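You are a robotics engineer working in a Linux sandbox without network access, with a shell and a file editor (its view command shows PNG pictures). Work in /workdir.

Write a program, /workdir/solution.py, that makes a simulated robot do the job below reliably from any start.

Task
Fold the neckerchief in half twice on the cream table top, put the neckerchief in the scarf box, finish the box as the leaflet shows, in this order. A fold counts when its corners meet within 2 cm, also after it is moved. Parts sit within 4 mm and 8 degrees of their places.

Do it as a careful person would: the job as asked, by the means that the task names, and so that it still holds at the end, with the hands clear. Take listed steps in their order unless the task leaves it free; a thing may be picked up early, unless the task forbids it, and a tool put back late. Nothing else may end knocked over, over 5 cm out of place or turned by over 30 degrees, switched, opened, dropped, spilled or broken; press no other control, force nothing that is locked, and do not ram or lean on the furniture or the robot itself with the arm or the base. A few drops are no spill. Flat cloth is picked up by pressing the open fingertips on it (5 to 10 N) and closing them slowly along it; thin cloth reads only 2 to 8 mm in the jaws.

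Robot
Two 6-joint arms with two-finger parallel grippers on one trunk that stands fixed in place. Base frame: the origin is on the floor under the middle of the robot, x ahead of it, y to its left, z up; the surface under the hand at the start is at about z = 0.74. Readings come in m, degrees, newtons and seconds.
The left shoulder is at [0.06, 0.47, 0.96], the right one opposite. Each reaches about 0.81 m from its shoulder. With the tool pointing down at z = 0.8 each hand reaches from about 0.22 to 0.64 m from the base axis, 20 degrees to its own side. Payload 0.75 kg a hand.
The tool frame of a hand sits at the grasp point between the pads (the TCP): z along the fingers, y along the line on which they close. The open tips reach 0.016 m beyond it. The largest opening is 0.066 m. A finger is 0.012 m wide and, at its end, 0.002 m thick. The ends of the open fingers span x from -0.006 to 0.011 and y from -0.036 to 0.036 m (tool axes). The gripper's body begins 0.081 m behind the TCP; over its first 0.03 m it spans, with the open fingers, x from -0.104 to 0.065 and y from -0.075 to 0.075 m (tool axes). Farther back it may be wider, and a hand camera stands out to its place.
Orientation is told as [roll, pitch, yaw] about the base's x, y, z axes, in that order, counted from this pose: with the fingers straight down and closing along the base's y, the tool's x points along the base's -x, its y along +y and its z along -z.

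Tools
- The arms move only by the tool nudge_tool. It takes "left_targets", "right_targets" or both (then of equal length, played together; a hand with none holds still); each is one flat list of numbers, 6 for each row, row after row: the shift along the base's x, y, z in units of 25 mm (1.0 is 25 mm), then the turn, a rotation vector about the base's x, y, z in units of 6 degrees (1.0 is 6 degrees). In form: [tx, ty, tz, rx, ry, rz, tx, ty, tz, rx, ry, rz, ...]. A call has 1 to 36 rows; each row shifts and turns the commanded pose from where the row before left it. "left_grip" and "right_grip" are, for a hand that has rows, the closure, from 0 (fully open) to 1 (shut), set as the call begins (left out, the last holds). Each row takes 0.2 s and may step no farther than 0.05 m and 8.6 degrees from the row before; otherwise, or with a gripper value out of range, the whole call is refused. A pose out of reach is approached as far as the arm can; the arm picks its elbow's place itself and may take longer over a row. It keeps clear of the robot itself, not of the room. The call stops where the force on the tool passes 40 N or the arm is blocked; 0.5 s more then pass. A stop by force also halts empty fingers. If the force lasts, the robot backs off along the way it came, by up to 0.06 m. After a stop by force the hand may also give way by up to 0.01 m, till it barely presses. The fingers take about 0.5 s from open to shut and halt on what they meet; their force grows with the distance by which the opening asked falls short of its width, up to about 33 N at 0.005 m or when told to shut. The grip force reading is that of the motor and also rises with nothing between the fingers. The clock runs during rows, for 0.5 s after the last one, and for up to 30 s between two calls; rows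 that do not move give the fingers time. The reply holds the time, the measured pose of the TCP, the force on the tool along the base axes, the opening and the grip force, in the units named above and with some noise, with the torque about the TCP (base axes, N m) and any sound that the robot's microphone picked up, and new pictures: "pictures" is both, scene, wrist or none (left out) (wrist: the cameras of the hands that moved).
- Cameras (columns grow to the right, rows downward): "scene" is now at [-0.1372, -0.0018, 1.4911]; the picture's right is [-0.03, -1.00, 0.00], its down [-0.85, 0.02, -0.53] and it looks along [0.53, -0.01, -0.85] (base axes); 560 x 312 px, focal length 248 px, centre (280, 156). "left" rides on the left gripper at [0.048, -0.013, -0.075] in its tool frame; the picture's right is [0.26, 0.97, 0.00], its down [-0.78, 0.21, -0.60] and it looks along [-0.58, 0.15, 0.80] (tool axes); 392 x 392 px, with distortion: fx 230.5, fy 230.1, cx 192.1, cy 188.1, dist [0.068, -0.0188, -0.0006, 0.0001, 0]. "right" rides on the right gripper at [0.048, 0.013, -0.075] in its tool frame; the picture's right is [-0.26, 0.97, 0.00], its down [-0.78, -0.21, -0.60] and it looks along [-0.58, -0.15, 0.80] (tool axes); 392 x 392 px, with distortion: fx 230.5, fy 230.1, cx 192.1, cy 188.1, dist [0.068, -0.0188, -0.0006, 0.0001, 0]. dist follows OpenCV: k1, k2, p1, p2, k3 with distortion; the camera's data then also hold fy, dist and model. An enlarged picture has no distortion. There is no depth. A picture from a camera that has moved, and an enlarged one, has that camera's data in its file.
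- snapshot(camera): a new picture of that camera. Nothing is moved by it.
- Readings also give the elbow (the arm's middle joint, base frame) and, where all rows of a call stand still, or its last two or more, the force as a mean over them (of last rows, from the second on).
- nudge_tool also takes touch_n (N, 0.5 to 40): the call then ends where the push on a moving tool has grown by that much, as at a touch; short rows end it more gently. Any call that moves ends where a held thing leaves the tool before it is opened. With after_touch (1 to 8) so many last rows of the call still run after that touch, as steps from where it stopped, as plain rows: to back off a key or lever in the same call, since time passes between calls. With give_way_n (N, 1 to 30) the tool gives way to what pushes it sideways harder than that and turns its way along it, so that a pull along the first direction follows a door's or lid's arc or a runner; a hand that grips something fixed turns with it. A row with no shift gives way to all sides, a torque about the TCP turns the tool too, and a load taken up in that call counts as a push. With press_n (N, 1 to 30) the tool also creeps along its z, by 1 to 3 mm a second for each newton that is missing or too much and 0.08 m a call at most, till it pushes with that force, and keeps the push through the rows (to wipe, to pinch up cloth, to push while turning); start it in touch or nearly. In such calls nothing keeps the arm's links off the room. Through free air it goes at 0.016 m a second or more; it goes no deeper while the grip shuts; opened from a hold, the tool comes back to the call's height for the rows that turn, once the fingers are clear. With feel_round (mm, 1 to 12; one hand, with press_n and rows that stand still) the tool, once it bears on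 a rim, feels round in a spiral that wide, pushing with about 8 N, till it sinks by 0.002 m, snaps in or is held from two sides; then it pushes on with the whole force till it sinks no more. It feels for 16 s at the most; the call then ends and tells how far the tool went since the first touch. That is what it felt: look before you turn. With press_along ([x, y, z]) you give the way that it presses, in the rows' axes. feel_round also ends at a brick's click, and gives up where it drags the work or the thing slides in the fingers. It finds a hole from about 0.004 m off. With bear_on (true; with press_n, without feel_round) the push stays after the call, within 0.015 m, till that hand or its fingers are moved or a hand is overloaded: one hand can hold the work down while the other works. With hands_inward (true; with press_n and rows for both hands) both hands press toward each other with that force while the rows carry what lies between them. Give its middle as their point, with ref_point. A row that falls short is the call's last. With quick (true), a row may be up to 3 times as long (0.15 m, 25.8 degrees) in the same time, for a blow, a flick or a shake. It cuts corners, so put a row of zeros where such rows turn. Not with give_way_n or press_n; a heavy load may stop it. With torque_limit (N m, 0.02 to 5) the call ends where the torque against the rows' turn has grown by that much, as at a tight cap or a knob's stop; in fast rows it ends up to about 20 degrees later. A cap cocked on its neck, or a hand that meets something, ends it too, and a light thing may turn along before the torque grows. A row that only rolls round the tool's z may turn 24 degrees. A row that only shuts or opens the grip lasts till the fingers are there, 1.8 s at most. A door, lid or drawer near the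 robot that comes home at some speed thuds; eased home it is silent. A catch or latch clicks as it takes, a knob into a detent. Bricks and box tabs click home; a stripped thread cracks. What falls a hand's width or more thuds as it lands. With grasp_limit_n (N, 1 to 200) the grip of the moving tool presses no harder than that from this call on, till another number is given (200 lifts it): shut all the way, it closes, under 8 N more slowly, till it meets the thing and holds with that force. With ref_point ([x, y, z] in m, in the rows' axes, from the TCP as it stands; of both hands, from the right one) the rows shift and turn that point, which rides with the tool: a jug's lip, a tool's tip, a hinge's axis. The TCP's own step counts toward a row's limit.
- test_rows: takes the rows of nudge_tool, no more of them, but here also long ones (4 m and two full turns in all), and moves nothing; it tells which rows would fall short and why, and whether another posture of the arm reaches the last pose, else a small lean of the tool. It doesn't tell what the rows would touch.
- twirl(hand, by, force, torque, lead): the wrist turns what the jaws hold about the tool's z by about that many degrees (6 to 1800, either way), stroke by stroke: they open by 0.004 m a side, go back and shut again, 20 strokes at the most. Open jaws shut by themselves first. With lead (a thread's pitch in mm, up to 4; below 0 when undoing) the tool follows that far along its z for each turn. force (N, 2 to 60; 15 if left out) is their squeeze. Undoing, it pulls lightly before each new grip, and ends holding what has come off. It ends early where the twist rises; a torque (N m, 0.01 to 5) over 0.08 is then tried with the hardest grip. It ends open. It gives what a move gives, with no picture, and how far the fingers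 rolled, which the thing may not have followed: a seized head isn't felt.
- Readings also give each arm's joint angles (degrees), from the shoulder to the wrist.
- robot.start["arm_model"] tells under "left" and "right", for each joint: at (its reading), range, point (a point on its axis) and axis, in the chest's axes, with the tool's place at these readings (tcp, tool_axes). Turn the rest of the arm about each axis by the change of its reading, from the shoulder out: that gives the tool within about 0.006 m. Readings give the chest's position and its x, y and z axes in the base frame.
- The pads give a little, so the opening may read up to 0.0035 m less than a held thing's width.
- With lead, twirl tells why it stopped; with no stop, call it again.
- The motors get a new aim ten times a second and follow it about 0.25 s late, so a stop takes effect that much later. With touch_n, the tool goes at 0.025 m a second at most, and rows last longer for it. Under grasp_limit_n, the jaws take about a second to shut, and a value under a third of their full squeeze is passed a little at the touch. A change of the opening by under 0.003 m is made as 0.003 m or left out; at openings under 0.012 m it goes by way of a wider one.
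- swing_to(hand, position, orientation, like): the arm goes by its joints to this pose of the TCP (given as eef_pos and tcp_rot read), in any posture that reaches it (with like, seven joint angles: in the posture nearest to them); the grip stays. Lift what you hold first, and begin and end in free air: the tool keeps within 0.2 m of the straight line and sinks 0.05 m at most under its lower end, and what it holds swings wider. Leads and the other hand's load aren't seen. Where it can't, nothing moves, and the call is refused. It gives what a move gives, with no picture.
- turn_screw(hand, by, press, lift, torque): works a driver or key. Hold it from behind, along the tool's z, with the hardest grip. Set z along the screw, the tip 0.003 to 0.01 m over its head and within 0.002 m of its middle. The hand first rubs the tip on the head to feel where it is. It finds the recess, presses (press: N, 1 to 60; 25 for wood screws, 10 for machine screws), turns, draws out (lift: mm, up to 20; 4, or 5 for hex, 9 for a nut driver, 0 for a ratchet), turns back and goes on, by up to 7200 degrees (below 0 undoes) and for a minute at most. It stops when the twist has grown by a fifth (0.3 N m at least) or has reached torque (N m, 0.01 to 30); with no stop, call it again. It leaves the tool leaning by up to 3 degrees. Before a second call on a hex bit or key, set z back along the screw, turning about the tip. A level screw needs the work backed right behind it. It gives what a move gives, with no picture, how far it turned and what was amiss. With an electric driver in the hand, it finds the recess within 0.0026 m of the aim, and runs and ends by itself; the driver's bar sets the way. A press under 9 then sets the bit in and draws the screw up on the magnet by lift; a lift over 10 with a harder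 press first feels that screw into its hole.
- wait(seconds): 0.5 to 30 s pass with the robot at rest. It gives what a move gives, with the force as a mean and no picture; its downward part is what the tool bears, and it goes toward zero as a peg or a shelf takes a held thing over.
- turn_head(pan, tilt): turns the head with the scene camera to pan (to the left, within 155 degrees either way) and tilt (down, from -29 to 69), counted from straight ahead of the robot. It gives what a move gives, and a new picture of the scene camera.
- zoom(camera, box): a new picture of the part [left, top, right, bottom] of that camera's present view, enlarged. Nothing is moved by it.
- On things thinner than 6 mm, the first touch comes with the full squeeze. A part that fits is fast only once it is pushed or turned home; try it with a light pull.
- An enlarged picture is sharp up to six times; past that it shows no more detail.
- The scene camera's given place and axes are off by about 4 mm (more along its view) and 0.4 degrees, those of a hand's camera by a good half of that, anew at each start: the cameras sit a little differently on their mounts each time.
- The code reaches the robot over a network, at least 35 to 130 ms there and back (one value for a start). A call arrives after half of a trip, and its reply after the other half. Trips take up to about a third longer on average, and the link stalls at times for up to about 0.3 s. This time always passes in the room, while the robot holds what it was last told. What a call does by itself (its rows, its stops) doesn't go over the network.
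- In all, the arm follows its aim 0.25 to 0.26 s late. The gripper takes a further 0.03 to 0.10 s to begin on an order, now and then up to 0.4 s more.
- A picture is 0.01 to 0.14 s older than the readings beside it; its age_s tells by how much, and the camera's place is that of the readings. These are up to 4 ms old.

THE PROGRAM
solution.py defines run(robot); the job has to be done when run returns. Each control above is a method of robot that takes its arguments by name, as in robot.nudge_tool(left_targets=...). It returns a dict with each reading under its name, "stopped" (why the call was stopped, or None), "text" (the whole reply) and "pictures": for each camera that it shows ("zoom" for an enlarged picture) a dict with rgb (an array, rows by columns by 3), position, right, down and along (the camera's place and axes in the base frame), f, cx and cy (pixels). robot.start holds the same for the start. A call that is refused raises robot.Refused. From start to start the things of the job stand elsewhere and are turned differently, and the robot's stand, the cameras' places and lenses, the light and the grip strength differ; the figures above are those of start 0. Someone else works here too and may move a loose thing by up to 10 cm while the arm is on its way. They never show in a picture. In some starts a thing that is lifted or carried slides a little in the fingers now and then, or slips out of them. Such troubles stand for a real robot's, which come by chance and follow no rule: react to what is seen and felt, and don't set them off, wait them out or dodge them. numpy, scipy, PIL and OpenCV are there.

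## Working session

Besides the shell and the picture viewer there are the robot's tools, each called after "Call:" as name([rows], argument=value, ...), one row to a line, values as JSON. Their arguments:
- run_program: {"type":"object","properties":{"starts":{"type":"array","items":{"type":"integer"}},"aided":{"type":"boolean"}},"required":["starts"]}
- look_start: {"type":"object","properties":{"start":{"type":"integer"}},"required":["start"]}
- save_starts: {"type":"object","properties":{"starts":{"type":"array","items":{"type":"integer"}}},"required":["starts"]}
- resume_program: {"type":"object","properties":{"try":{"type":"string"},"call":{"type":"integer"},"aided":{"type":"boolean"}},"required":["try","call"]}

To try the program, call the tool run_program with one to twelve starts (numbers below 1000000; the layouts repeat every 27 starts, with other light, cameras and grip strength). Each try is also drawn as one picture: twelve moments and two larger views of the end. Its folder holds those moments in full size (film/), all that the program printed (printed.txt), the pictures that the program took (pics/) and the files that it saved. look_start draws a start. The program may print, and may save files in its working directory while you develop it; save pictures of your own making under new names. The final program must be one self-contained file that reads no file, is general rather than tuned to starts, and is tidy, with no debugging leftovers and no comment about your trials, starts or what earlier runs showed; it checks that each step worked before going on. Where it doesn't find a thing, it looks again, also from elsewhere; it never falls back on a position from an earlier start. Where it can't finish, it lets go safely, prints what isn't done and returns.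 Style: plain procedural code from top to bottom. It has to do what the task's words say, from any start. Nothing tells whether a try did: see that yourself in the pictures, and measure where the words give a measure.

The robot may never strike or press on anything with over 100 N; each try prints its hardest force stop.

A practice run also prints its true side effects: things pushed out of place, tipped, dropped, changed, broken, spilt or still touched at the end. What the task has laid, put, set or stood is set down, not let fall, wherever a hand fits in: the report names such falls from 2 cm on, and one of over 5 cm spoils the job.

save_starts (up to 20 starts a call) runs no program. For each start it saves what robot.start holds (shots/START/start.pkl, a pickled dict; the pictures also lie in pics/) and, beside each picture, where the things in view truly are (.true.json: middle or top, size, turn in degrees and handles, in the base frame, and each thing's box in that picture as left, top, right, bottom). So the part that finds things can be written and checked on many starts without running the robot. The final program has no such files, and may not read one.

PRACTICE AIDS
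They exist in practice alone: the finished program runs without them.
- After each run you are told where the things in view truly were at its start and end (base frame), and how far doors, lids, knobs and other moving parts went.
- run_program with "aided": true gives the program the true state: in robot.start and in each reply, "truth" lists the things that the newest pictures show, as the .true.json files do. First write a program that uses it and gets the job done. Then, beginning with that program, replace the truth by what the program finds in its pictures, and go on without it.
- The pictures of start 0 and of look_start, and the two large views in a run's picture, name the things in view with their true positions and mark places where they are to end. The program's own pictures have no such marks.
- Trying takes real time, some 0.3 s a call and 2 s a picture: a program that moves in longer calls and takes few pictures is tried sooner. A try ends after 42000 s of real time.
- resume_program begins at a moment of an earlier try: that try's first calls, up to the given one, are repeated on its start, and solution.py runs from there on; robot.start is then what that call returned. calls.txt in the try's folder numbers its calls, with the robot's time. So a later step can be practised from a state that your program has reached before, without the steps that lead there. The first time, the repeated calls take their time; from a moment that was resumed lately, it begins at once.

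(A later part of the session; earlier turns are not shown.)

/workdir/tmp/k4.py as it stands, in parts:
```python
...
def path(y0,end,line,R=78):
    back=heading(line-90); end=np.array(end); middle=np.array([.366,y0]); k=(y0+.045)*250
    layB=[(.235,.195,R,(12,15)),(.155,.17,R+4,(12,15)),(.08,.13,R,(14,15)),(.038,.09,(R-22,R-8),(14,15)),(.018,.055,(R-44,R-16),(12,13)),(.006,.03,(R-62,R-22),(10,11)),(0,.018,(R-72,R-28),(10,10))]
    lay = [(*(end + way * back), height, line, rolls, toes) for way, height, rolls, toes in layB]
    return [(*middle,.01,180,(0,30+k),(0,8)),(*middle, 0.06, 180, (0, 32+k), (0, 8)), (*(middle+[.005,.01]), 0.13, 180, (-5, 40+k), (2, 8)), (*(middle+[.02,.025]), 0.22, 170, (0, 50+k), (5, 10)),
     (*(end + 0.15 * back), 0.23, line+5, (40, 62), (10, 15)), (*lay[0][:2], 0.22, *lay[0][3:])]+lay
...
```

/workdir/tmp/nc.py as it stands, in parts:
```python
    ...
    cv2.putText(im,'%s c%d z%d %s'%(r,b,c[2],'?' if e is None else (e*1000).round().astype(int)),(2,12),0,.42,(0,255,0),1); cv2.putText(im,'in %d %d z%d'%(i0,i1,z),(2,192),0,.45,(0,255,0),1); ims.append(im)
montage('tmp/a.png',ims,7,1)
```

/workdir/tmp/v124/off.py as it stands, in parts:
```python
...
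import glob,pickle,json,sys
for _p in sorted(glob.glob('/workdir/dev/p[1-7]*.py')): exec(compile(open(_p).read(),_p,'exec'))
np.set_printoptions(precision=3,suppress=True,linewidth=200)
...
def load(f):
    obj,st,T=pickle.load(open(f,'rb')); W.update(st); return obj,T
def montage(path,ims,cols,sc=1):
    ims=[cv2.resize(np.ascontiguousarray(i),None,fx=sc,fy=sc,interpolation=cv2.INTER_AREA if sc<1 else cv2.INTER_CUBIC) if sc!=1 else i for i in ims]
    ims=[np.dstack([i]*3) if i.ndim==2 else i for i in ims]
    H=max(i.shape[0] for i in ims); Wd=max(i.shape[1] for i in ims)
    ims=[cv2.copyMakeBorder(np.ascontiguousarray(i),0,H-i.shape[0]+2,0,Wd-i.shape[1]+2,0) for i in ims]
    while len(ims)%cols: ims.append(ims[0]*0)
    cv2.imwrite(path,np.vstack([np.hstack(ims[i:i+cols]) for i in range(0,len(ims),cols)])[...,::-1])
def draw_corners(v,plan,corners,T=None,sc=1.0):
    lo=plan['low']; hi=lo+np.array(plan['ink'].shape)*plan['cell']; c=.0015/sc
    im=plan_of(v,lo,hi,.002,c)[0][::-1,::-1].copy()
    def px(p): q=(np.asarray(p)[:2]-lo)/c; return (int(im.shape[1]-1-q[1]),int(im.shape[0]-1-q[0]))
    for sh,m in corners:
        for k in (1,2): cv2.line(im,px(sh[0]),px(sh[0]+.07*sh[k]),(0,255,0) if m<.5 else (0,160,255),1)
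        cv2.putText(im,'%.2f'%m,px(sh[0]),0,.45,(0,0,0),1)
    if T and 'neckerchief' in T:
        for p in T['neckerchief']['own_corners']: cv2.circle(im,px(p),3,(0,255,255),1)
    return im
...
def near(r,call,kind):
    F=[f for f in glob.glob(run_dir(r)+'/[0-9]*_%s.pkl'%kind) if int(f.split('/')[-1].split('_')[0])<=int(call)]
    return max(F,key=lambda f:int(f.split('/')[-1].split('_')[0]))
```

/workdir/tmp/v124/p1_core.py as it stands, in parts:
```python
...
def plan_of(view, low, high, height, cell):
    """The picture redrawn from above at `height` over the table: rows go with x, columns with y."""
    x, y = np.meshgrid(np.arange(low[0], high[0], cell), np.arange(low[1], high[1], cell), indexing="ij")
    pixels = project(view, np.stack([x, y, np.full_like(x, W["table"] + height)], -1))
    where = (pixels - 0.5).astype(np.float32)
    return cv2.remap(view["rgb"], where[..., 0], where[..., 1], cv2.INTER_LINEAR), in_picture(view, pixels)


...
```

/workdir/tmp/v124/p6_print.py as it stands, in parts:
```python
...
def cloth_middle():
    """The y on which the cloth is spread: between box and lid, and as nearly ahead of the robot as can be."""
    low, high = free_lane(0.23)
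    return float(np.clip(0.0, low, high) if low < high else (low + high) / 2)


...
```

Call:
run_program(starts=[67,74,76,78,79,80,81,82,83,84,85,86], aided=true)

```text
start 67: the program ran to its end; ended at 1340 s after 949 calls; force stops 0; side effects: none; picture: runs/124_start67/film.png
truly, at the start (base frame, m): neckerchief middle [0.429, -0.045, 0.761], its own corners [[0.396, 0.051, 0.743], [0.371, -0.072, 0.741], [0.393, -0.217, 0.741], [0.496, 0.019, 0.741]], 25% lying open; cream table top top [0.56, 0.0, 0.74], turned -90.0 degrees; scarf box top [0.359, -0.385, 0.744], turned -90.0 degrees; scarf box lid middle [0.471, 0.403, 0.766], turned -98.0 degrees; scent bottle middle [0.361, 0.185, 0.756], turned 153.0 degrees; cedar block middle [0.394, 0.126, 0.755], turned -3.0 degrees; ring case middle [0.579, 0.199, 0.755], turned -97.0 degrees; guest soap middle [0.64, -0.4, 0.754], turned 27.0 degrees; lip balm middle [0.649, -0.265, 0.754], turned 75.0 degrees; scarf box middle [0.39, -0.385, 0.76], turned -90.0 degrees
truly, at the end (base frame, m): neckerchief middle [0.362, -0.394, 0.747], its own corners [[0.445, -0.292, 0.748], [0.441, -0.295, 0.75], [0.458, -0.3, 0.745], [0.452, -0.295, 0.745]], 25% lying open; scarf box top [0.356, -0.39, 0.744], turned -90.0 degrees; scarf box lid middle [0.387, -0.39, 0.786], turned -91.0 degrees; scent bottle middle [0.51, -0.3, 0.76], turned 89.0 degrees; cedar block middle [0.51, -0.349, 0.759], turned -90.0 degrees; ring case middle [0.511, -0.393, 0.759], turned 180.0 degrees; scarf box middle [0.387, -0.391, 0.76], turned -90.0 degrees

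start 74: the program ran to its end; ended at 1384 s after 707 calls; force stops 0; side effects: none; picture: runs/124_start74/film.png
truly, at the start (base frame, m): neckerchief middle [0.428, 0.032, 0.76], its own corners [[0.415, 0.115, 0.743], [0.373, 0.008, 0.741], [0.386, -0.129, 0.741], [0.496, 0.055, 0.741]], 27% lying open; cream table top top [0.56, 0.1, 0.74], turned -90.0 degrees; scarf box top [0.359, -0.285, 0.744], turned -90.0 degrees; scarf box lid middle [0.421, 0.566, 0.766], turned -165.0 degrees; scent bottle middle [0.587, 0.306, 0.756], turned 173.0 degrees; cedar block middle [0.67, 0.2, 0.755], turned 121.0 degrees; ring case middle [0.598, 0.201, 0.755], turned 86.0 degrees; guest soap middle [0.607, -0.321, 0.754], turned 163.0 degrees; lip balm middle [0.608, -0.086, 0.754], turned 79.0 degrees; scarf box middle [0.39, -0.285, 0.76], turned -90.0 degrees
truly, at the end (base frame, m): neckerchief middle [0.416, 0.069, 0.742], its own corners [[0.233, 0.275, 0.741], [0.217, -0.097, 0.75], [0.591, -0.129, 0.749], [0.604, 0.227, 0.751]], 97% lying open; cream table top top [0.56, 0.1, 0.74], turned -90.0 degrees; scarf box lid middle [0.415, 0.564, 0.766], turned -166.0 degrees; scent bottle middle [0.618, 0.401, 0.756], turned -179.0 degrees

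start 76: the program ran to its end; ended at 1312 s after 660 calls; force stops 0; side effects: none; picture: runs/124_start76/film.png
truly, at the start (base frame, m): neckerchief middle [0.452, -0.043, 0.756], its own corners [[0.425, 0.042, 0.741], [0.391, -0.075, 0.741], [0.434, -0.214, 0.741], [0.528, 0.0, 0.741]], 26% lying open; cream table top top [0.56, 0.0, 0.74], turned -90.0 degrees; scarf box top [0.36, -0.385, 0.744], turned -90.0 degrees; scarf box lid middle [0.41, 0.323, 0.766], turned -3.0 degrees; scent bottle middle [0.718, 0.55, 0.756], turned -113.0 degrees; cedar block middle [0.582, 0.174, 0.755], turned -123.0 degrees; ring case middle [0.59, 0.349, 0.755], turned -114.0 degrees; guest soap middle [0.625, -0.237, 0.754], turned 62.0 degrees; lip balm middle [0.631, -0.02, 0.754], turned -118.0 degrees; scarf box middle [0.39, -0.385, 0.76], turned -90.0 degrees; leaflet middle [0.803, -0.293, 0.873], turned -90.0 degrees
truly, at the end (base frame, m): neckerchief middle [0.457, -0.038, 0.743], its own corners [[0.547, -0.232, 0.742], [0.296, -0.214, 0.741], [0.287, 0.165, 0.741], [0.548, 0.104, 0.741]], 78% lying open; cream table top top [0.56, 0.0, 0.74], turned -90.0 degrees; scarf box top [0.36, -0.385, 0.744], turned -90.0 degrees; scarf box lid middle [0.41, 0.323, 0.766], turned -3.0 degrees; scarf box middle [0.39, -0.385, 0.76], turned -90.0 degrees

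start 78: the program ran to its end; ended at 1391 s after 685 calls; force stops 0; side effects: none; picture: runs/124_start78/film.png
truly, at the start (base frame, m): neckerchief middle [0.431, -0.135, 0.758], its own corners [[0.406, -0.04, 0.748], [0.369, -0.142, 0.741], [0.37, -0.273, 0.742], [0.508, -0.111, 0.741]], 26% lying open; cream table top top [0.56, -0.1, 0.74], turned -90.0 degrees; scarf box top [0.36, -0.485, 0.744], turned -90.0 degrees; scarf box lid middle [0.385, 0.332, 0.766], turned 7.0 degrees; scent bottle middle [0.604, 0.046, 0.756], turned 168.0 degrees; cedar block middle [0.648, 0.386, 0.755], turned 169.0 degrees; ring case middle [0.57, 0.305, 0.755], turned 140.0 degrees; guest soap middle [0.612, -0.116, 0.754], turned 117.0 degrees; lip balm middle [0.642, -0.387, 0.754], turned 112.0 degrees; scarf box middle [0.39, -0.485, 0.76], turned -90.0 degrees
truly, at the end (base frame, m): neckerchief middle [0.412, -0.056, 0.745], its own corners [[0.512, 0.151, 0.741], [0.277, 0.093, 0.741], [0.249, -0.266, 0.742], [0.633, -0.202, 0.741]], 80% lying open; cream table top top [0.56, -0.1, 0.74], turned -90.0 degrees; scarf box top [0.36, -0.485, 0.744], turned -90.0 degrees; scarf box lid middle [0.385, 0.332, 0.766], turned 7.0 degrees; scent bottle middle [0.586, 0.439, 0.756], turned 135.0 degrees; cedar block middle [0.648, 0.386, 0.755], turned 169.0 degrees; ring case middle [0.57, 0.305, 0.755], turned 140.0 degrees; guest soap middle [0.542, -0.68, 0.754], turned 45.0 degrees; lip balm middle [0.642, -0.387, 0.754], turned 112.0 degrees; scarf box middle [0.39, -0.485, 0.76], turned -90.0 degrees

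start 79: the program ran to its end; ended at 1281 s after 855 calls; force stops 0; side effects: none; picture: runs/124_start79/film.png
truly, at the start (base frame, m): neckerchief middle [0.417, -0.064, 0.758], its own corners [[0.434, 0.033, 0.741], [0.357, -0.063, 0.741], [0.4, -0.21, 0.741], [0.475, -0.04, 0.741]], 24% lying open; cream table top top [0.56, 0.0, 0.74], turned -90.0 degrees; scarf box top [0.359, -0.385, 0.744], turned -90.0 degrees; scarf box lid middle [0.449, 0.393, 0.766], turned 5.0 degrees; scent bottle middle [0.764, 0.436, 0.756], turned -129.0 degrees; cedar block middle [0.502, 0.174, 0.755], turned 10.0 degrees; ring case middle [0.65, -0.031, 0.755], turned 142.0 degrees; guest soap middle [0.653, -0.189, 0.754], turned 124.0 degrees; lip balm middle [0.535, -0.212, 0.754], turned 152.0 degrees; scarf box middle [0.39, -0.385, 0.76], turned -90.0 degrees
truly, at the end (base frame, m): neckerchief middle [0.358, -0.38, 0.746], its own corners [[0.437, -0.275, 0.748], [0.436, -0.274, 0.747], [0.438, -0.272, 0.746], [0.44, -0.274, 0.745]], 26% lying open; scarf box top [0.349, -0.39, 0.744], turned -90.0 degrees; scarf box lid middle [0.379, -0.39, 0.786], turned -90.0 degrees; scent bottle middle [0.503, -0.3, 0.76], turned -90.0 degrees; cedar block middle [0.503, -0.348, 0.759], turned -90.0 degrees; scarf box middle [0.38, -0.39, 0.76], turned -90.0 degrees

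start 80: the program ran to its end; ended at 1293 s after 821 calls; force stops 0; side effects: none; picture: runs/124_start80/film.png
truly, at the start (base frame, m): neckerchief middle [0.507, -0.019, 0.758], its own corners [[0.535, 0.067, 0.741], [0.444, -0.016, 0.741], [0.469, -0.161, 0.741], [0.589, -0.022, 0.741]], 19% lying open; scarf box top [0.359, -0.385, 0.744], turned -90.0 degrees; scarf box lid middle [0.397, 0.478, 0.766], turned 1.0 degrees; scent bottle middle [0.558, 0.118, 0.756], turned -10.0 degrees; cedar block middle [0.62, 0.255, 0.755], turned 40.0 degrees; ring case middle [0.535, 0.207, 0.755], turned 127.0 degrees; guest soap middle [0.598, -0.295, 0.754], turned -17.0 degrees; lip balm middle [0.616, -0.164, 0.754], turned 164.0 degrees; scarf box middle [0.39, -0.385, 0.76], turned -90.0 degrees
truly, at the end (base frame, m): neckerchief middle [0.373, -0.382, 0.746], its own corners [[0.46, -0.288, 0.75], [0.46, -0.284, 0.748], [0.468, -0.286, 0.747], [0.468, -0.288, 0.745]], 26% lying open; scarf box top [0.366, -0.387, 0.744], turned -90.0 degrees; scarf box lid middle [0.397, -0.387, 0.786], turned -89.0 degrees; cedar block middle [0.52, -0.342, 0.759], turned 1.0 degrees; ring case middle [0.521, -0.386, 0.759], turned 90.0 degrees; scarf box middle [0.397, -0.386, 0.76], turned -90.0 degrees

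start 81: the program ran to its end; ended at 1325 s after 693 calls; force stops 0; side effects: none; picture: runs/124_start81/film.png
truly, at the start (base frame, m): neckerchief middle [0.467, 0.0, 0.759], its own corners [[0.483, 0.082, 0.741], [0.401, -0.006, 0.741], [0.448, -0.144, 0.741], [0.556, -0.004, 0.741]], 22% lying open; scarf box top [0.359, -0.385, 0.744], turned -90.0 degrees; scarf box lid middle [0.422, 0.461, 0.766], turned -96.0 degrees; scent bottle middle [0.715, 0.154, 0.756], turned -11.0 degrees; cedar block middle [0.626, 0.424, 0.755], turned 90.0 degrees; ring case middle [0.594, 0.254, 0.755], turned 81.0 degrees; guest soap middle [0.575, -0.12, 0.754], turned 78.0 degrees; lip balm middle [0.613, -0.399, 0.754], turned -33.0 degrees; scarf box middle [0.39, -0.385, 0.76], turned -90.0 degrees
truly, at the end (base frame, m): neckerchief middle [0.441, -0.008, 0.742], its own corners [[0.624, -0.214, 0.741], [0.637, 0.181, 0.746], [0.248, 0.173, 0.741], [0.255, -0.169, 0.748]], 95% lying open; cream table top top [0.56, 0.0, 0.74], turned -90.0 degrees; scarf box top [0.359, -0.385, 0.744], turned -90.0 degrees; scarf box lid middle [0.414, 0.461, 0.766], turned -95.0 degrees; ring case middle [0.625, 0.317, 0.755], turned 90.0 degrees; lip balm middle [0.58, -0.56, 0.754], turned -1.0 degrees; scarf box middle [0.39, -0.385, 0.76], turned -90.0 degrees

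start 82: the program ran to its end; ended at 1326 s after 659 calls; force stops 0; side effects: none; picture: runs/124_start82/film.png
truly, at the start (base frame, m): neckerchief middle [0.411, -0.02, 0.761], its own corners [[0.378, 0.086, 0.741], [0.364, -0.036, 0.741], [0.48, -0.151, 0.741], [0.441, 0.03, 0.741]], 25% lying open; cream table top top [0.56, 0.0, 0.74], turned -90.0 degrees; scarf box top [0.359, -0.385, 0.744], turned -90.0 degrees; scarf box lid middle [0.38, 0.41, 0.766], turned -95.0 degrees; scent bottle middle [0.721, 0.333, 0.756], turned -116.0 degrees; cedar block middle [0.661, 0.289, 0.755], turned 177.0 degrees; ring case middle [0.594, 0.123, 0.755], turned 52.0 degrees; guest soap middle [0.64, -0.383, 0.754], turned 91.0 degrees; lip balm middle [0.58, -0.354, 0.754], turned -31.0 degrees; scarf box middle [0.39, -0.385, 0.76], turned -90.0 degrees
truly, at the end (base frame, m): neckerchief middle [0.47, -0.014, 0.743], its own corners [[0.3, -0.22, 0.741], [0.32, 0.112, 0.741], [0.542, 0.171, 0.742], [0.533, -0.163, 0.741]], 77% lying open; cream table top top [0.56, 0.0, 0.74], turned -90.0 degrees; scarf box top [0.356, -0.386, 0.744], turned -90.0 degrees; scarf box lid middle [0.38, 0.41, 0.766], turned -95.0 degrees; scent bottle middle [0.721, 0.333, 0.756], turned -116.0 degrees; cedar block middle [0.661, 0.289, 0.755], turned 177.0 degrees; ring case middle [0.606, 0.422, 0.755], turned 90.0 degrees; guest soap middle [0.64, -0.383, 0.754], turned 91.0 degrees; scarf box middle [0.386, -0.386, 0.76], turned -90.0 degrees

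start 83: the program ran to its end; ended at 1278 s after 756 calls; force stops 0; side effects: none; picture: runs/124_start83/film.png
truly, at the start (base frame, m): neckerchief middle [0.406, 0.063, 0.76], its own corners [[0.422, 0.143, 0.741], [0.341, 0.051, 0.741], [0.328, -0.071, 0.741], [0.514, 0.111, 0.742]], 23% lying open; cream table top top [0.56, 0.1, 0.74], turned -90.0 degrees; scarf box top [0.359, -0.285, 0.744], turned -90.0 degrees; scarf box lid middle [0.41, 0.488, 0.766], turned -90.0 degrees; scent bottle middle [0.627, 0.624, 0.756], turned 124.0 degrees; cedar block middle [0.454, 0.237, 0.755], turned 76.0 degrees; ring case middle [0.271, 0.223, 0.755], turned 82.0 degrees; guest soap middle [0.608, -0.227, 0.754], turned -61.0 degrees; lip balm middle [0.628, 0.02, 0.754], turned 34.0 degrees; scarf box middle [0.39, -0.285, 0.76], turned -90.0 degrees
truly, at the end (base frame, m): neckerchief middle [0.396, 0.154, 0.742], its own corners [[0.504, 0.067, 0.742], [0.496, 0.07, 0.741], [0.493, 0.074, 0.754], [0.481, 0.086, 0.743]], 27% lying open; cream table top top [0.56, 0.1, 0.74], turned -90.0 degrees; scarf box lid middle [0.41, 0.488, 0.766], turned -90.0 degrees

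start 84: the program ran to its end; ended at 1350 s after 729 calls; force stops 0; side effects: none; picture: runs/124_start84/film.png
truly, at the start (base frame, m): neckerchief middle [0.424, -0.053, 0.758], its own corners [[0.427, 0.051, 0.741], [0.36, -0.06, 0.741], [0.418, -0.197, 0.741], [0.545, -0.014, 0.743]], 24% lying open; cream table top top [0.56, 0.0, 0.74], turned -90.0 degrees; scarf box top [0.359, -0.385, 0.744], turned -90.0 degrees; scarf box lid middle [0.39, 0.458, 0.766], turned -3.0 degrees; scent bottle middle [0.447, 0.209, 0.756], turned -179.0 degrees; cedar block middle [0.602, 0.135, 0.755], turned 47.0 degrees; ring case middle [0.545, 0.248, 0.755], turned -84.0 degrees; guest soap middle [0.658, -0.32, 0.754], turned 150.0 degrees; lip balm middle [0.594, -0.331, 0.754], turned -82.0 degrees; scarf box middle [0.39, -0.385, 0.76], turned -90.0 degrees
truly, at the end (base frame, m): neckerchief middle [0.343, -0.047, 0.742], its own corners [[0.441, 0.149, 0.743], [0.42, -0.229, 0.748], [0.425, -0.246, 0.747], [0.418, 0.139, 0.746]], 52% lying open; cream table top top [0.56, 0.0, 0.74], turned -90.0 degrees; scarf box lid middle [0.39, 0.458, 0.766], turned -3.0 degrees; scent bottle middle [0.582, 0.359, 0.756], turned 180.0 degrees; guest soap middle [0.658, -0.32, 0.754], turned 150.0 degrees; lip balm middle [0.576, -0.561, 0.754], turned -90.0 degrees; scarf box middle [0.39, -0.385, 0.76], turned -90.0 degrees

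start 85: the program ran to its end; ended at 1202 s after 700 calls; force stops 0; side effects: none; picture: runs/124_start85/film.png
truly, at the start (base frame, m): neckerchief middle [0.447, 0.159, 0.759], its own corners [[0.431, 0.244, 0.741], [0.391, 0.153, 0.741], [0.406, -0.017, 0.741], [0.509, 0.177, 0.741]], 27% lying open; scarf box top [0.36, -0.285, 0.744], turned -90.0 degrees; scarf box lid middle [0.432, 0.501, 0.766], turned -84.0 degrees; scent bottle middle [0.682, 0.542, 0.756], turned -42.0 degrees; cedar block middle [0.743, 0.293, 0.755], turned 9.0 degrees; ring case middle [0.47, 0.294, 0.755], turned 60.0 degrees; guest soap middle [0.376, -0.054, 0.754], turned -178.0 degrees; lip balm middle [0.645, -0.189, 0.754], turned 58.0 degrees; scarf box middle [0.39, -0.285, 0.76], turned -90.0 degrees
truly, at the end (base frame, m): neckerchief middle [0.392, 0.144, 0.744], its own corners [[0.474, 0.038, 0.741], [0.461, 0.053, 0.753], [0.473, 0.045, 0.748], [0.484, 0.056, 0.742]], 25% lying open; cream table top top [0.56, 0.1, 0.74], turned -90.0 degrees; scarf box lid middle [0.432, 0.501, 0.766], turned -84.0 degrees; guest soap middle [0.379, -0.481, 0.754], turned 89.0 degrees

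start 86: the program ran to its end; ended at 1361 s after 709 calls; force stops 0; side effects: none; picture: runs/124_start86/film.png
truly, at the start (base frame, m): neckerchief middle [0.438, -0.102, 0.76], its own corners [[0.411, -0.018, 0.741], [0.373, -0.146, 0.741], [0.442, -0.26, 0.741], [0.513, -0.087, 0.741]], 26% lying open; cream table top top [0.56, -0.05, 0.74], turned -90.0 degrees; scarf box top [0.359, -0.435, 0.744], turned -90.0 degrees; scarf box lid middle [0.39, 0.309, 0.766], turned -169.0 degrees; scent bottle middle [0.645, 0.379, 0.756], turned -21.0 degrees; cedar block middle [0.585, 0.284, 0.755], turned -15.0 degrees; ring case middle [0.597, 0.055, 0.755], turned 47.0 degrees; guest soap middle [0.585, -0.314, 0.754], turned -162.0 degrees; lip balm middle [0.631, -0.141, 0.754], turned -35.0 degrees; scarf box middle [0.39, -0.435, 0.76], turned -90.0 degrees
truly, at the end (base frame, m): neckerchief middle [0.414, -0.091, 0.742], its own corners [[0.236, -0.299, 0.741], [0.621, -0.26, 0.744], [0.58, 0.119, 0.741], [0.201, 0.073, 0.743]], 96% lying open; cream table top top [0.56, -0.05, 0.74], turned -90.0 degrees; scarf box top [0.359, -0.435, 0.744], turned -90.0 degrees; scarf box lid middle [0.39, 0.309, 0.766], turned -169.0 degrees; cedar block middle [0.585, 0.284, 0.755], turned -15.0 degrees; guest soap middle [0.561, -0.631, 0.754], turned 180.0 degrees; lip balm middle [0.603, -0.53, 0.754], turned -90.0 degrees; scarf box middle [0.39, -0.435, 0.76], turned -90.0 degrees
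```

```bash
cd /workdir; cat > tmp/seq.py <<'E'
import sys,glob,re,numpy as np
N={'spread_from_heap':'H','spread_by_edge':'E','first_fold':'F1','second_fold':'F2','box_square':'BOX','fetch_cloth':'fetch','GOOD':'GOOD'}
def cs(l): return np.array([float(x) for x in l.split('[')[1].split(']')[0].split()])
for run in sys.argv[1:]:
 for d in sorted(glob.glob('/workdir/runs/%s_start*'%run),key=lambda d:int(d.split('start')[1])):
    out=[]; t0=None; res=''
    for l in open(d+'/log.txt'):
        p=l.split()
        if len(p)<3: continue
        p+=['']
        if p[2]=='STEP':
            out.append(('@%s '%p[0] if t0 is None or 'box' in p[3] else '')+N.get(p[3],p[3])); t0=float(p[0])
        if not out: continue
        if p[2]=='STATE' and p[3]!='MEET':
            c=cs(l).reshape(4,3)*1000; o=float(p[-2]); out[-1]+='%d'%(float(p[0])-t0) if 'H' in out[-1] else ''
            if o>.8: k=np.argsort(-c[:,0])[:2]; k=k[np.argsort(c[k,1])]; out[-1]+=':%d/z%d,%d'%(nodes,*(c[k,2]-740))
            elif 'F' not in out[-1]: out[-1]+=':x'
        if p[2]=='NODES': nodes=int(p[4])
        if p[2]=='FAR': out[-1]+={'--':'+','T-':'l','-T':'r','TT':'t','x':'x'}[p[4]]
        if p[2]=='RELEASE': out[-1]+='.'+p[3]
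        if p[2]=='AWAY': out[-1]+='^'
        if p[2]=='TUCKED': out[-1]+='T'
        if p[2]=='STATE' and p[3]=='MEET' and 'F2' in out[-1]: out[-1]+=':'+p[-2]
        if p[2]=='STATE' and p[3]=='MEET' and 'F1' in out[-1]: out[-1]+=':%s,%s'%tuple(re.findall(r'\((\d+),',l))
        if p[2]=='ONCE': out[-1]+='[%d %d %d%s]'%(*cs(l)[:3].round(),' S'*int(cs(l)[3]))
        if p[2]=='LOW': out[-1]+='L%d'%round(cs(l)[0])
        if p[2]=='TROUBLE': out[-1]+='!'
    print(d.split('start')[1],' '.join(out))
E
python3 tmp/seq.py 124; grep -hE "TROUBLE|EXC" runs/124_*/log.txt | cut -c1-200
```

```text
67 @207 Hxxx.c148:38/z4,1 H+.b141:48/z1,4L1L7 F1:13,16[9 -3 15][8 1 12]L6L5 F2:16L7 @705 BOX:xL3 @745 BOX
74 @284 Hxxx.b312:38/z19,5 E+.b:44/z5,1 E^:41/z2,4 E+.c:49/z9,4L10L4 E^:28/z12,2 Hlll^165:x H+.c146:43/z2,13 E^:x Hx+.b153:49/z9,11L5L2
76 @176 Hrrr^158:x Hxxx.c238:x Hlll^278:28/z1,2 E+.b:49/z8,8L8L6 E^:x Hrrr^337:x
78 @137 H+.b120:49/z1,8L0L5 F1:15,19[6 -5 12][9 7 11]L5L6 F2:16L6 H410:x Hxxx.c495:x
79 @178 Hxxx.b253:49/z1,1L2L0 F1:9,13[7 -2 12][4 -4 14]L0L0 F2:21L-3 @705 BOX
80 @262 H35:x H+.b241:49/z6,2L4L-1 F1:11,16[9 -1 13][6 -4 14]L4L4 F2:48L5 @762 BOX
81 @215 Hxxx.b250:x Hxxx.c161:x Hrrr^327:30/z2,1 E+.b:48/z2,8L5L4 F1:19,19[5 -2 12][4 0 3]L6L12 H+.b125:44/z6,1 E+.c:49/z1,6L4L4
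82 @119 Hxxx.c331:40/z7,2 Exrr^:x E+.b:48/z1,6L1L9 F1:12,17[8 -3 14][7 2 10]L1L6 F2:375[9 -1 12][8 -1 8]L2L6 F2:359 Hxxx.c188:x Hxxx.b198:x Hxll^177:x
83 @224 H+.c130:49/z6,1L4L4 F1:10,19[7 1 15][8 -4 14]L9L6 F2:352 Hxxx.b146:42/z1,2 E^:x E+.b:47/z1,5L3L4 F1:6,20[3 0 2][3 -1 8]L5L14 Hlll^155:x E+.b:49/z7,4L6L3 F1:12,22[4 1 4][6 -3 10]L8L8 F2!:30!:30!:30!:30!:30!:30!:30!:30!:30!:30!:30!:30!:30!:30!:30!
84 @205 H+.b223:48/z1,1L0L0 F1:12,13[7 2 12][7 -1 47] H+.c121:44/z1,1 E+.b:41/z1,4L0L6 F1:15,46 H+.b326:48/z15,1L14L2 E^:x E:x E:x E+.b:49/z1,2L2L5 F1:18,25[6 -2 9][6 2 10]L8L10
85 @162 H+.b206:49/z1,17L0L13 E:48/z1,16L-1L12 H+.b322:49/z9,16L4L14 E:49/z9,16L4L13 E^:x E:x E+.c:44/z1,1L2L7 F1:11,14[9 1 14][7 -3 13]L8L4 F2!:26!:26!:26!:26!:26!:26!:26!:26!:26!:26!:26!:26!:26!:26!:26!
86 @175 H+.b235:49/z1,2L3L2 F1:12,14[11 2 6][6 -2 8]L6L4 F2:332 Hxxx.b250:27/z1,1 Hxx+.b321:44/z1,1 H+.b135:49/z4,1L11L10
1382 #706 EXC fold_into_box Trouble('the neckerchief is not folded and in the box') fold_into_box<stage
1303 #659 EXC fold_into_box Trouble('the neckerchief is not folded and in the box') fold_into_box<stage
1381 #684 EXC fold_into_box Trouble('the neckerchief is not folded and in the box') fold_into_box<stage
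1197 #780 EXC pack_gifts Trouble('not in its pocket: ring case') pack_gifts<stage
1323 #692 EXC fold_into_box Trouble('the neckerchief is not folded and in the box') fold_into_box<stage
1318 #658 EXC fold_into_box Trouble('the neckerchief is not folded and in the box') fold_into_box<stage
1198 #675 TROUBLE the right arm cannot follow its path glide<carry_bar<relays<second_fold<fold_into_box
1212 #685 TROUBLE the right arm cannot reach [0.31 0.14 0.88] swing<edge_heights<read_square<next_step<fold_into_box
1212 #690 TROUBLE the right arm cannot reach [0.31 0.14 0.88] swing<edge_heights<read_square<next_step<fold_into_box
1212 #695 TROUBLE the right arm cannot reach [0.31 0.14 0.88] swing<edge_heights<read_square<next_step<fold_into_box
1212 #700 TROUBLE the right arm cannot reach [0.31 0.14 0.88] swing<edge_heights<read_square<next_step<fold_into_box
1212 #705 TROUBLE the right arm cannot reach [0.31 0.14 0.88] swing<edge_heights<read_square<next_step<fold_into_box
1212 #710 TROUBLE the right arm cannot reach [0.31 0.14 0.88] swing<edge_heights<read_square<next_step<fold_into_box
1212 #715 TROUBLE the right arm cannot reach [0.31 0.14 0.88] swing<edge_heights<read_square<next_step<fold_into_box
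1212 #720 TROUBLE the right arm cannot reach [0.31 0.14 0.88] swing<edge_heights<read_square<next_step<fold_into_box
1212 #725 TROUBLE the right arm cannot reach [0.31 0.14 0.88] swing<edge_heights<read_square<next_step<fold_into_box
1212 #730 TROUBLE the right arm cannot reach [0.31 0.14 0.88] swing<edge_heights<read_square<next_step<fold_into_box
1212 #735 TROUBLE the right arm cannot reach [0.31 0.14 0.88] swing<edge_heights<read_square<next_step<fold_into_box
1212 #740 TROUBLE the right arm cannot reach [0.31 0.14 0.88] swing<edge_heights<read_square<next_step<fold_into_box
1212 #745 TROUBLE the right arm cannot reach [0.31 0.14 0.88] swing<edge_heights<read_square<next_step<fold_into_box
1212 #750 TROUBLE the right arm cannot reach [0.31 0.14 0.88] swing<edge_heights<read_square<next_step<fold_into_box
1212 #755 TROUBLE the right arm cannot reach [0.31 0.14 0.88] swing<edge_heights<read_square<next_step<fold_into_box
1212 #755 EXC fold_into_box Trouble('the neckerchief is not folded and in the box') fold_into_box<stage
1348 #728 EXC fold_into_box Trouble('the neckerchief is not folded and in the box') fold_into_box<stage
1130 #619 TROUBLE the right arm cannot follow its path glide<carry_bar<relays<second_fold<fold_into_box
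1139 #629 TROUBLE the right arm cannot reach [0.31 0.14 0.87] swing<edge_heights<read_square<next_step<fold_into_box
1139 #634 TROUBLE the right arm cannot reach [0.31 0.14 0.87] swing<edge_heights<read_square<next_step<fold_into_box
1139 #639 TROUBLE the right arm cannot reach [0.31 0.14 0.87] swing<edge_heights<read_square<next_step<fold_into_box
1139 #644 TROUBLE the right arm cannot reach [0.31 0.14 0.87] swing<edge_heights<read_square<next_step<fold_into_box
1139 #649 TROUBLE the right arm cannot reach [0.31 0.14 0.87] swing<edge_heights<read_square<next_step<fold_into_box
1139 #654 TROUBLE the right arm cannot reach [0.31 0.14 0.87] swing<edge_heights<read_square<next_step<fold_into_box
1139 #659 TROUBLE the right arm cannot reach [0.31 0.14 0.87] swing<edge_heights<read_square<next_step<fold_into_box
1139 #664 TROUBLE the right arm cannot reach [0.31 0.14 0.87] swing<edge_heights<read_square<next_step<fold_into_box
1139 #669 TROUBLE the right arm cannot reach [0.31 0.14 0.87] swing<edge_heights<read_square<next_step<fold_into_box
1139 #674 TROUBLE the right arm cannot reach [0.31 0.14 0.87] swing<edge_heights<read_square<next_step<fold_into_box
1139 #679 TROUBLE the right arm cannot reach [0.31 0.14 0.87] swing<edge_heights<read_square<next_step<fold_into_box
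1139 #684 TROUBLE the right arm cannot reach [0.31 0.14 0.87] swing<edge_heights<read_square<next_step<fold_into_box
1139 #689 TROUBLE the right arm cannot reach [0.31 0.14 0.87] swing<edge_heights<read_square<next_step<fold_into_box
1139 #694 TROUBLE the right arm cannot reach [0.31 0.14 0.87] swing<edge_heights<read_square<next_step<fold_into_box
1139 #699 TROUBLE the right arm cannot reach [0.31 0.14 0.87] swing<edge_heights<read_square<next_step<fold_into_box
1139 #699 EXC fold_into_box Trouble('the neckerchief is not folded and in the box') fold_into_box<stage
1358 #708 EXC fold_into_box Trouble('the neckerchief is not folded and in the box') fold_into_box<stage
```

```bash
cd /workdir; cat > tmp/f9.py <<'E'
import sys,glob,re,numpy as np
def cs(l): return np.array([float(x) for x in l.split('[')[1].split(']')[0].split()])
for run in sys.argv[1:]:
 for d in sorted(glob.glob('/workdir/runs/%s_start*'%run),key=lambda d:int(d.split('start')[1])):
    on=False; r=run+'_'+d.split('start')[1]; t=''
    for l in open(d+'/log.txt'):
        p=l.split()
        if len(p)<4: continue
        if p[2]=='STATE' and p[3]!='MEET': last=cs(l).reshape(4,3)*1000
        if p[2]=='STEP':
            if on: print(t)
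            on=p[3]=='second_fold'; t=r+':'+p[1][1:]
            if p[3]=='first_fold':
                flat=last; far=np.argsort(-flat[:,0])[:2]; far=far[np.argsort(-flat[far,1])]; nr=[k for k in np.argsort(-flat[:,1]) if k not in far]; o=[far[0],nr[0],nr[1],far[1]]
        if not on: continue
        if p[2]=='step': t+=' st%s'%cs(l).round(1)
        if p[2]=='pinched': t+=' %s%d'%('R' if 'right' in l else 'L',round(float(re.findall(r'[\d.]+',l)[-1])*1e4))
        if p[2]=='DOT': t+=' dot'+('?' if 'None' in l else str(cs(l).round()))
        if p[2]=='spine': t+=' sp%d'%float(p[3])
        if p[2]=='length': t+=' len%d\n   '%(1000*float(p[3]))
        if p[2]=='RELAY': t+=' | %d/%s'%(float(p[3]),p[4])
        if p[2][:4]=='hang' and p[3]!='MEET': c=cs(l).reshape(4,3)[o]*1000; t+=' y%s z%s'%(','.join('%d'%x for x in (c[1:,1]-c[0,1])),','.join('%d'%x for x in (c[1:,2]-c[0,2])))
        if p[2][:4]=='laid' and p[3]=='MEET': t+='=>'+p[-1]
        if p[2] in('right','STATE') and 'MEET' in l: t+=' >'+p[-1]
        if p[2] in('TWICE','LOW'): t+=' %s%s'%(p[2][0],cs(l).round())
    if on: print(t[:400])
E
python3 tmp/f9.py 124 | sed 's/\. / /g; s/\.\]/]/g; s/  */ /g'
```

```text
124_67:343 st[0 5.5] R21 sp1 dot[19 1] L21 len171
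 y0,-5,-8 z-17,-22,-22=>13 | 8/4 y-7,-5,-6 z-9,-14,-27=>12 | 0/12 y-7,-11,-12 z-5,-8,-21=>14 | 16/24 y-8,-4,-14 z-6,-10,-26=>9 | 5/12 y-5,-7,-11 z-6,-12,-23=>15 >16 >16 T[ 4 -1 -1 -2] L[7 5 0]
124_78:209 st[0.7 3.5] R29 sp6 dot[18 -4] L16 len182
 y-7,-29,-22 z-11,-24,-25=>17 | 0/4 y-13,-29,-13 z-2,-13,-24=>16 | 8/24 y-8,-29,-15 z-4,-18,-28=>17 | 16/12 y-4,-11,9 z-16,-29,-48=>14 | 5/12 y-5,-11,8 z-17,-28,-49=>17 >17 >16 T[-0 9 -1 -3] L[6 2 6]
124_79:302 st[1.3 3 ] R22 sp17 dot[15 -1] L31 len194
 y0,-1,19 z-1,-15,-25=>10 | 16/24 y0,1,17 z-1,-16,-29=>27 | 0/12 y2,-3,21 z0,-14,-24=>21 | 8/4 y3,3,24 z-1,-16,-26=>22 | 5/12 y4,2,25 z-1,-16,-25=>21 >22 >21 T[-5 -5 -3 -2] L[-3 4 4]
124_80:332 st[-0.8 4.5] R29 sp5 dot[20 0] L43 len177
 y4,-3,8 z-8,-18,-15=>49 | 16/4 y2,-7,22 z-2,-2,3=>49 | 8/12 y-1,-11,25 z-3,-2,4=>48 | 0/24 y2,-9,29 z-6,-7,-2=>48 | 5/12 y-3,-14,24 z-3,-4,4=>49 >49 >48 T[ 2 -3 -4 -1] L[ 5 8 -0]
124_82:348 st[-0.8 5.5] R19 >375 L[ 2 14 1] L[6 4 3]
124_82:381 st[-0.4 3 ] R19 >359
124_83:250 st[ 3.9 -1.5] st[-1.7 3 ] R26 sp1 dot[17 -1] L0 len175
 >352
124_83:630 st[-0.2 3 ] R26 sp7 dot[22 -2] L31 len177
 y2,-13,2 z1,-29,-27=>28 | 16/24 y1,-22,-6 z-1,-26,-23=>30 | 0/4 >30 T[ 3 2 -0 1] >30 T[ 3 2 -0 1] >30 T[ 3 2 -0 1] >30 T[ 2 2 -0 1] >30 T[ 3 2 -0 1] >30 T[ 3 2 -0 1] >30 T[ 2 2 -0 1] >30 T[ 3 2 -0 1] >30 T[ 3 2 -0 1] >30 T[ 3 2 -0 1] >30 T[ 3 2 -0 1] >30 T[ 3 2 -0 1]
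124_85:567 st[3.9 1 ] R22 sp2 dot[20 -6] L100 len175
 y11,-8,-1 z-4,-28,-31=>27 | 16/12 y4,-13,10 z7,-19,-33=>28 | 8/24 y13,-12,14 z5,-19,-37=>25 | 0/4 >26 T[ 4 -2 -2 2] >26 T[ 3 -2 -2 2] >26 T[ 3 -2 -2 2] >26 T[ 3 -2 -2 2] >26 T[ 4 -2 -2 2] >26 T[ 3 -2 -2 2] >26 T[ 3 -2 -2 2] >26 T[ 3 -2 -2 2] >26 T[ 4 -2 -2 2] >26 T[ 3 -2 -2 2] >26 T[ 3 -2
124_86:287 st[-1 3] R38 sp2 dot[17 -0] L16 len179
 y203,236,22 z-30,-31,-13=>294 | 8/12 y178,252,22 z-41,-41,-15=>285 | 16/4 y166,220,26 z-32,-33,-15=>303 | 0/24 y181,208,24 z-36,-39,-14=>313 | 5/12 y196,224,22 z-36,-38,-14=>283 >283 >332
```

```bash
cd /workdir; for s in 79 80 83 85; do echo == $s; grep -E " (STATE|laidB|hangB|BOXED|END|right off) \[" runs/124_start$s/log.txt | awk '{k=$3; if(k!=p||k!="STATE")print; p=k}' | tail -7 | sed 's/0\.//g; s/  */ /g' | cut -c1-110; done; grep -E "IN BOX" runs/124_*/log.txt | cut -c1-150
```

```text
== 79
178 #123 STATE [ 434 033 741 357 -063 741 4 -21 741 475 -04 741] 24
612 #338 hangB [ 638 -041 785 634 -041 784 603 -042 77 588 -022 76 ] 08
614 #340 laidB [ 505 -038 744 503 -042 742 507 -042 741 499 -036 741] 25
657 #371 right off [ 504 -042 742 498 -044 742 5 -046 741 498 -024 74 ] 26
673 #396 STATE [517 049 742 517 043 742 519 045 741 498 049 74 ] 26
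746 #442 BOXED [ 444 -272 748 444 -271 747 445 -269 746 447 -271 745] 26
1197 #782 END [ 437 -275 748 436 -274 747 438 -272 746 44 -274 745] 26
== 80
262 #164 STATE [ 535 067 741 444 -016 741 469 -161 741 589 -022 741] 19
685 #368 hangB [ 652 -034 787 643 -03 779 612 -037 769 595 -026 772] 08
687 #370 laidB [ 506 -024 744 505 -027 742 506 -034 741 471 001 741] 25
732 #401 right off [ 501 -021 744 501 -022 741 5 -031 741 467 005 741] 26
750 #412 STATE [469 089 744 471 09 741 479 087 741 439 06 741] 26
804 #445 BOXED [ 456 -288 75 455 -283 747 464 -285 747 464 -288 745] 26
1194 #742 END [ 459 -289 75 459 -284 748 467 -286 747 467 -289 745] 26
== 83
224 #141 STATE [ 422 143 741 341 051 741 328 -071 741 514 111 742] 23
1186 #666 hangB [605 057 778 583 072 78 668 07 807 634 072 808] 09
1189 #668 laidB [509 071 742 501 072 741 498 078 753 487 088 742] 25
1212 #685 STATE [504 067 742 496 07 741 493 074 754 481 086 743] 27
== 85
162 #105 STATE [ 431 244 741 391 153 741 406 -017 741 509 177 741] 27
1111 #604 hangB [615 055 781 655 074 805 664 063 809 581 062 778] 09
1113 #606 laidB [497 066 741 48 073 753 492 07 748 503 082 741] 24
1139 #629 STATE [474 038 741 461 053 753 473 045 748 484 056 742] 25
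runs/124_start67/log.txt:777 #475 IN BOX [9.427 1.59 ] 6 0.221301775147929 [2.724 8.368] 5.589640752415107
runs/124_start67/log.txt:785 #486 IN BOX [8.911 2.569] 9 0.25041420118343194 [3.273 8.773] 4.920280673924964
runs/124_start79/log.txt:738 #418 IN BOX [-2.303 -6.261] 7 0.237922419460881 [ -2.524 -11.587] 5.346985647370417
runs/124_start79/log.txt:746 #441 IN BOX [-2.326 -2.067] 9 0.2512820512820513 [ 0.771 -4.155] 6.9492964585278685
runs/124_start80/log.txt:795 #433 IN BOX [ 3.488 -1.401] 6 0.22998027613412228 [-2.954 -3.688] 2.080414806896272
runs/124_start80/log.txt:804 #444 IN BOX [ 1.557 -0.018] 9 0.25606837606837607 [-1.259 -1.245] 1.2907538512038457
```

```bash
cd /workdir; sed -n '/MARK gifts/,$p' runs/124_start79/log.txt | grep -vE "  sink|quick rows|MARK" | sed 's/  */ /g' | cut -c1-170 | tail -60; sed -n '/^def off_seat/,$p' dev/p4_gifts.py
```

```text
964 #684 move left ring case [ 0.647 -0.034 52.873] None None
964 #684 move right ring case [ 0.647 -0.034 52.873] None None
964 #687 seated? scent bottle [ 0.665 -0.638 -0.088] 0.5945769953798705
964 #687 seated? cedar block [ -0.018 0.142 -86.512] 0.8637713245818212
964 #687 GIFT ring case forward_gift
964 #693 gift_in ring case scene (array([ 0.646, -0.034, 52.038]), 0.0, '', '0.25')
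964 #693 pack ring case [ 0.646 -0.034 52.038] None inf
964 #693 move left ring case [ 0.646 -0.034 52.038] None None
964 #693 move right ring case [ 0.646 -0.034 52.038] None None
964 #696 seated? scent bottle [ 0.523 -0.316 1.186] 0.7603575992175687
964 #696 seated? cedar block [ 0.193 0.057 -86.429] 0.9072444272675589
964 #696 GIFT ring case forward_gift
964 #702 gift_in ring case scene (array([ 0.647, -0.034, 52.894]), 0.0, '', '0.30')
964 #702 pack ring case [ 0.647 -0.034 52.894] None inf
964 #702 move left ring case [ 0.647 -0.034 52.894] None None
964 #702 move right ring case [ 0.647 -0.034 52.894] None None
964 #705 seated? scent bottle [ 0.629 -0.37 0.894] 0.6394483929492609
964 #705 seated? cedar block [ 0.069 0.169 -86.328] 0.7311089562918883
964 #705 GIFT guest soap forward_gift
964 #711 gift_in guest soap scene (array([ 0.58 , -0.564, 89.041]), 0.0, '', '0.32')
964 #711 pack guest soap [ 0.58 -0.564 89.041] (270, 0, 0.017) 0.06348860704599027
1121 #713 close guest soap [0.875 0.907 0. ] 0.5355331544846962 0.39584781765657295
1128 #719 at grip [-1.99 -1.607 -1.773]
1131 #720 gripped 0.0353 12.0 [-2.294 -1.199 -1.865]
1143 #729 over [ 0.453 0.437 18.887] [ 0.156 -0.174 0.124] [-0.8, 1.0, 1.4] 0.0353
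1152 #738 sunk [ 0.364 -0.975 4.808] [-0.343 -0.174 0.136] [2.3, 0.9, 7.0] 0.0353
1158 #745 seated? scent bottle [ 0.768 -0.43 0.545] 0.7118695285635478
1158 #745 seated? cedar block [ -0.201 0.076 -86.32 ] 0.6524551329725816
1158 #745 seated? guest soap [0.146 0.5 0.498] 0.3949909533836056
1158 #745 GIFT lip balm forward_gift
1158 #749 gift_in lip balm scene (array([ 0.601, -0.485, 89.572]), 0.0, '', '0.38')
1158 #749 pack lip balm [ 0.601 -0.485 89.572] (270, 0, 0.017) 0.005674950068028118
1164 #751 close lip balm [0.632 0.525 0. ] 0.9817712580918112 0.30972275967070106
1168 #754 at grip [-0.298 0.004 1.153]
1171 #755 gripped 0.0221 16.2 [-0.697 -0.1 -0.661]
1182 #763 over [-0.452 0.677 21.129] [ 0.199 -0.06 0.075] [-3.0, -0.2, 1.8] 0.0221
1191 #773 sunk [-0.339 -0.55 3.729] [-0.101 0.053 -0.32 ] [-3.4, -0.9, 6.0] 0.0221
1197 #780 seated? scent bottle [ 0.83 -0.376 1.793] 0.7309963487402817
1197 #780 seated? cedar block [ -0.06 -0.124 -86.577] 0.7997334354027845
1197 #780 seated? guest soap [ 0.047 0.463 -0.642] 0.4503353535532591
1197 #780 seated? lip balm [-0.122 -0.245 -0.428] 0.587741793199154
1197 #780 EXC pack_gifts Trouble('not in its pocket: ring case') pack_gifts<stage
1197 #782 END [ 0.437 -0.275 0.748 0.436 -0.274 0.747 0.438 -0.272 0.746 0.44 -0.274 0.745] 0.26
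1197 #782 END MEET [(2, 1, 0), (3, 2, 1)] max 4
1197 #789 fit_lid scene 130 0.22 [-0. -0. -1.123] [-0.605 5.747 -0.013]
1197 #789 lid [0.446 0.391 0.74 ] [ 0. -0.]
1203 #791 fit_lid left 80 0.24 [-0.091 -0.061 -0.05 ] [ 1.221 -0.222 -0.268]
1208 #794 knot 0.0264 32.9
1215 #795 fit_lid left 43 0.18 [ 0.408 -0.365 -0.069] [-0.417 0.774 1.321]
1222 #802 set down [-0.478 0.433 0.336]
1229 #815 fit_lid scene 150 0.20 [-0. 0. -2.812] [ 0.007 -0.813 0.008]
1229 #815 lid [ 0.36 -0.001 0.74 ] [-0. -0.]
1239 #819 fit_lid right 78 0.41 [-0.11 0.073 0.06 ] [-1.841 -0.018 1.478]
1248 #826 knot 0.0264 33.7
1254 #827 fit_lid right 38 0.26 [-0.33 -0.137 0.024] [ 0.345 -1.217 2.712]
1258 #831 over [ 0.179 -0.123 45.968] [ 0.275 -0.098 -0.151] [0.5, 0.0, 0.7] 0.0264
1270 #843 sunk [-0.2 0.221 21.643] [ 0.09 0.008 -0.134] [-5.4, -0.1, 11.2] 0.0264
1277 #854 fit_lid scene 129 0.22 [-0.119 0.011 -0.144] [11.114 -5.434 -1.397]
1277 #854 lid [ 0.378 -0.395 0.759] [-0.011 -0.119]
1277 #854 DONE close_box
def off_seat(view, name):
    """How far from down in its pocket the head camera shows a gift; one that stands too high seems to lie farther off."""
    length, width, high = GIFTS[name][0]
    pocket, sunk, least = pocket_place(name), POCKET_TOP - 0.002, np.inf
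    for _, xy, pixels in gift_patches(view, name)[:2]:
        if dist(xy, pocket[:2]) < 0.04:
            place, miss = fit_gift(view, (length, width, high + POCKET_FLOOR - sunk), xy, pixels, sunk)
            note("seated?", name, (place - pocket) * [1000, 1000, 1], miss)
            least = min(least, dist(place[:2], pocket[:2]) + 0.003 * (miss > 1.3))
    return least


def close_to(x, y, weight=5):
    """A price that grows with the distance from a place."""
    return lambda xy: weight * dist(xy, (x + ahead(), y))


def pull_out(name):
    """Takes a gift that is wedged askew in its pocket back to the table. The closing jaws right it."""
    gift = {"name": name, "size": GIFTS[name][0], "place": pocket_place(name), "height": POCKET_FLOOR + 0.002, "lying": False, "wedged": True}
    survey()
    move_gift("right", gift, close_to(0.42, W["box"][1] + 0.22))


def forward_gift(name):
    """Takes a gift one step nearer to its pocket: onto its foot, to where the right hand reaches it upright, or in."""
    survey()
    gift = locate_gift(name) or search_gift(name)
    if gift is None:
        return
    if gift["height"] == 0 and gift["lying"]:
        way = plan_righting(gift)
        note("righting", name, way)
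        if way is not None:
            return stand_up(gift, *way)
    elif gift["height"] == 0:
        grip, cost = plan_grip("right", gift, pocket_turns(name), [0], [0.017])
        note("pack", name, gift["place"], grip, cost)
        if cost < 2.0:
            return seat_gift(gift, grip)
    costs = {hand: any_grip(hand, gift)[1] for hand in HANDS}
    for hand in HANDS[::-1] if costs["right"] < max(3.0, costs["left"]) else HANDS:
        if gift["lying"] and move_gift(hand, gift, close_to(0.36, W["box"][1] + 0.3), plan_righting):
            return
        if move_gift(hand, gift, close_to(0.42, W["box"][1] + 0.22) if hand == "right" else close_to(0.33, -0.02, 15)):
            return


def pack_gifts():
    """Puts the gifts into their pockets in the leaflet's order, till all of them are seen there."""
    steps = {name: [forward_gift] for name in GIFTS}
    for attempt in range(60):
        try:
            park(*HANDS)
            box = locate_carton("box")[0]
            W["box"] = W["box"] if box is None else box
            view = look_at([above(pocket_place(name), 0.025) for name in GIFTS], 0.035)
            offs = {name: off_seat(view, name) for name in GIFTS}
            loose = [name for name in GIFTS if offs[name] > 0.003]
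            name = next((name for name in loose if len(steps[name]) < 15), None)
            if name is None:
                break
            if_wedged = {forward_gift: press_down, press_down: pull_out, pull_out: forward_gift}[steps[name][-1]]
            steps[name].append(if_wedged if offs[name] < 0.012 else forward_gift)
            note("GIFT", name, steps[name][-1].__name__)
            steps[name][-1](name)
        except (Trouble, W["robot"].Refused) as trouble:
            note("TROUBLE", trouble, where())
            unload()
    if loose:
        raise Trouble("not in its pocket: " + ", ".join(loose))
```

```bash
cd /workdir; cat > tmp/aw.py <<'E'
import sys; sys.path.insert(0,'/workdir/dev')
from off import *
ims=[]
for run in sys.argv[1:]:
 for d in sorted(glob.glob('/workdir/runs/%s_start*'%run)):
    r=run+'_'+d.split('start')[1]; a=None
    for l in open(d+'/log.txt'):
        p=l.split()
        if len(p)<4: continue
        if p[2]=='FLUNG' and p[3]!='MEET': a=p[1][1:]
        if p[2]=='STATE' and p[3]=='MEET' and a:
            for f in (near(r,a,'away'),near(r,p[1][1:],'state')):
                v,Tr=load(f); lo=(.15,cloth_middle()-.26); im=plan_of(v,lo,(.66,cloth_middle()+.26),.002,.003)[0][::-1,::-1].copy()
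                for c in Tr['neckerchief']['own_corners']: q=(np.array(c[:2])-lo)/.003; cv2.circle(im,(int(im.shape[1]-1-q[1]),int(im.shape[0]-1-q[0])),3,(0,255,255),1)
                cv2.putText(im,'%s:%s'%(r[4:],a),(2,12),0,.42,(0,0,0),1); ims.append(im)
            a=None
montage('tmp/a.png',ims,8,1)
E
python3 tmp/aw.py 124
```

```text
(no output)
```

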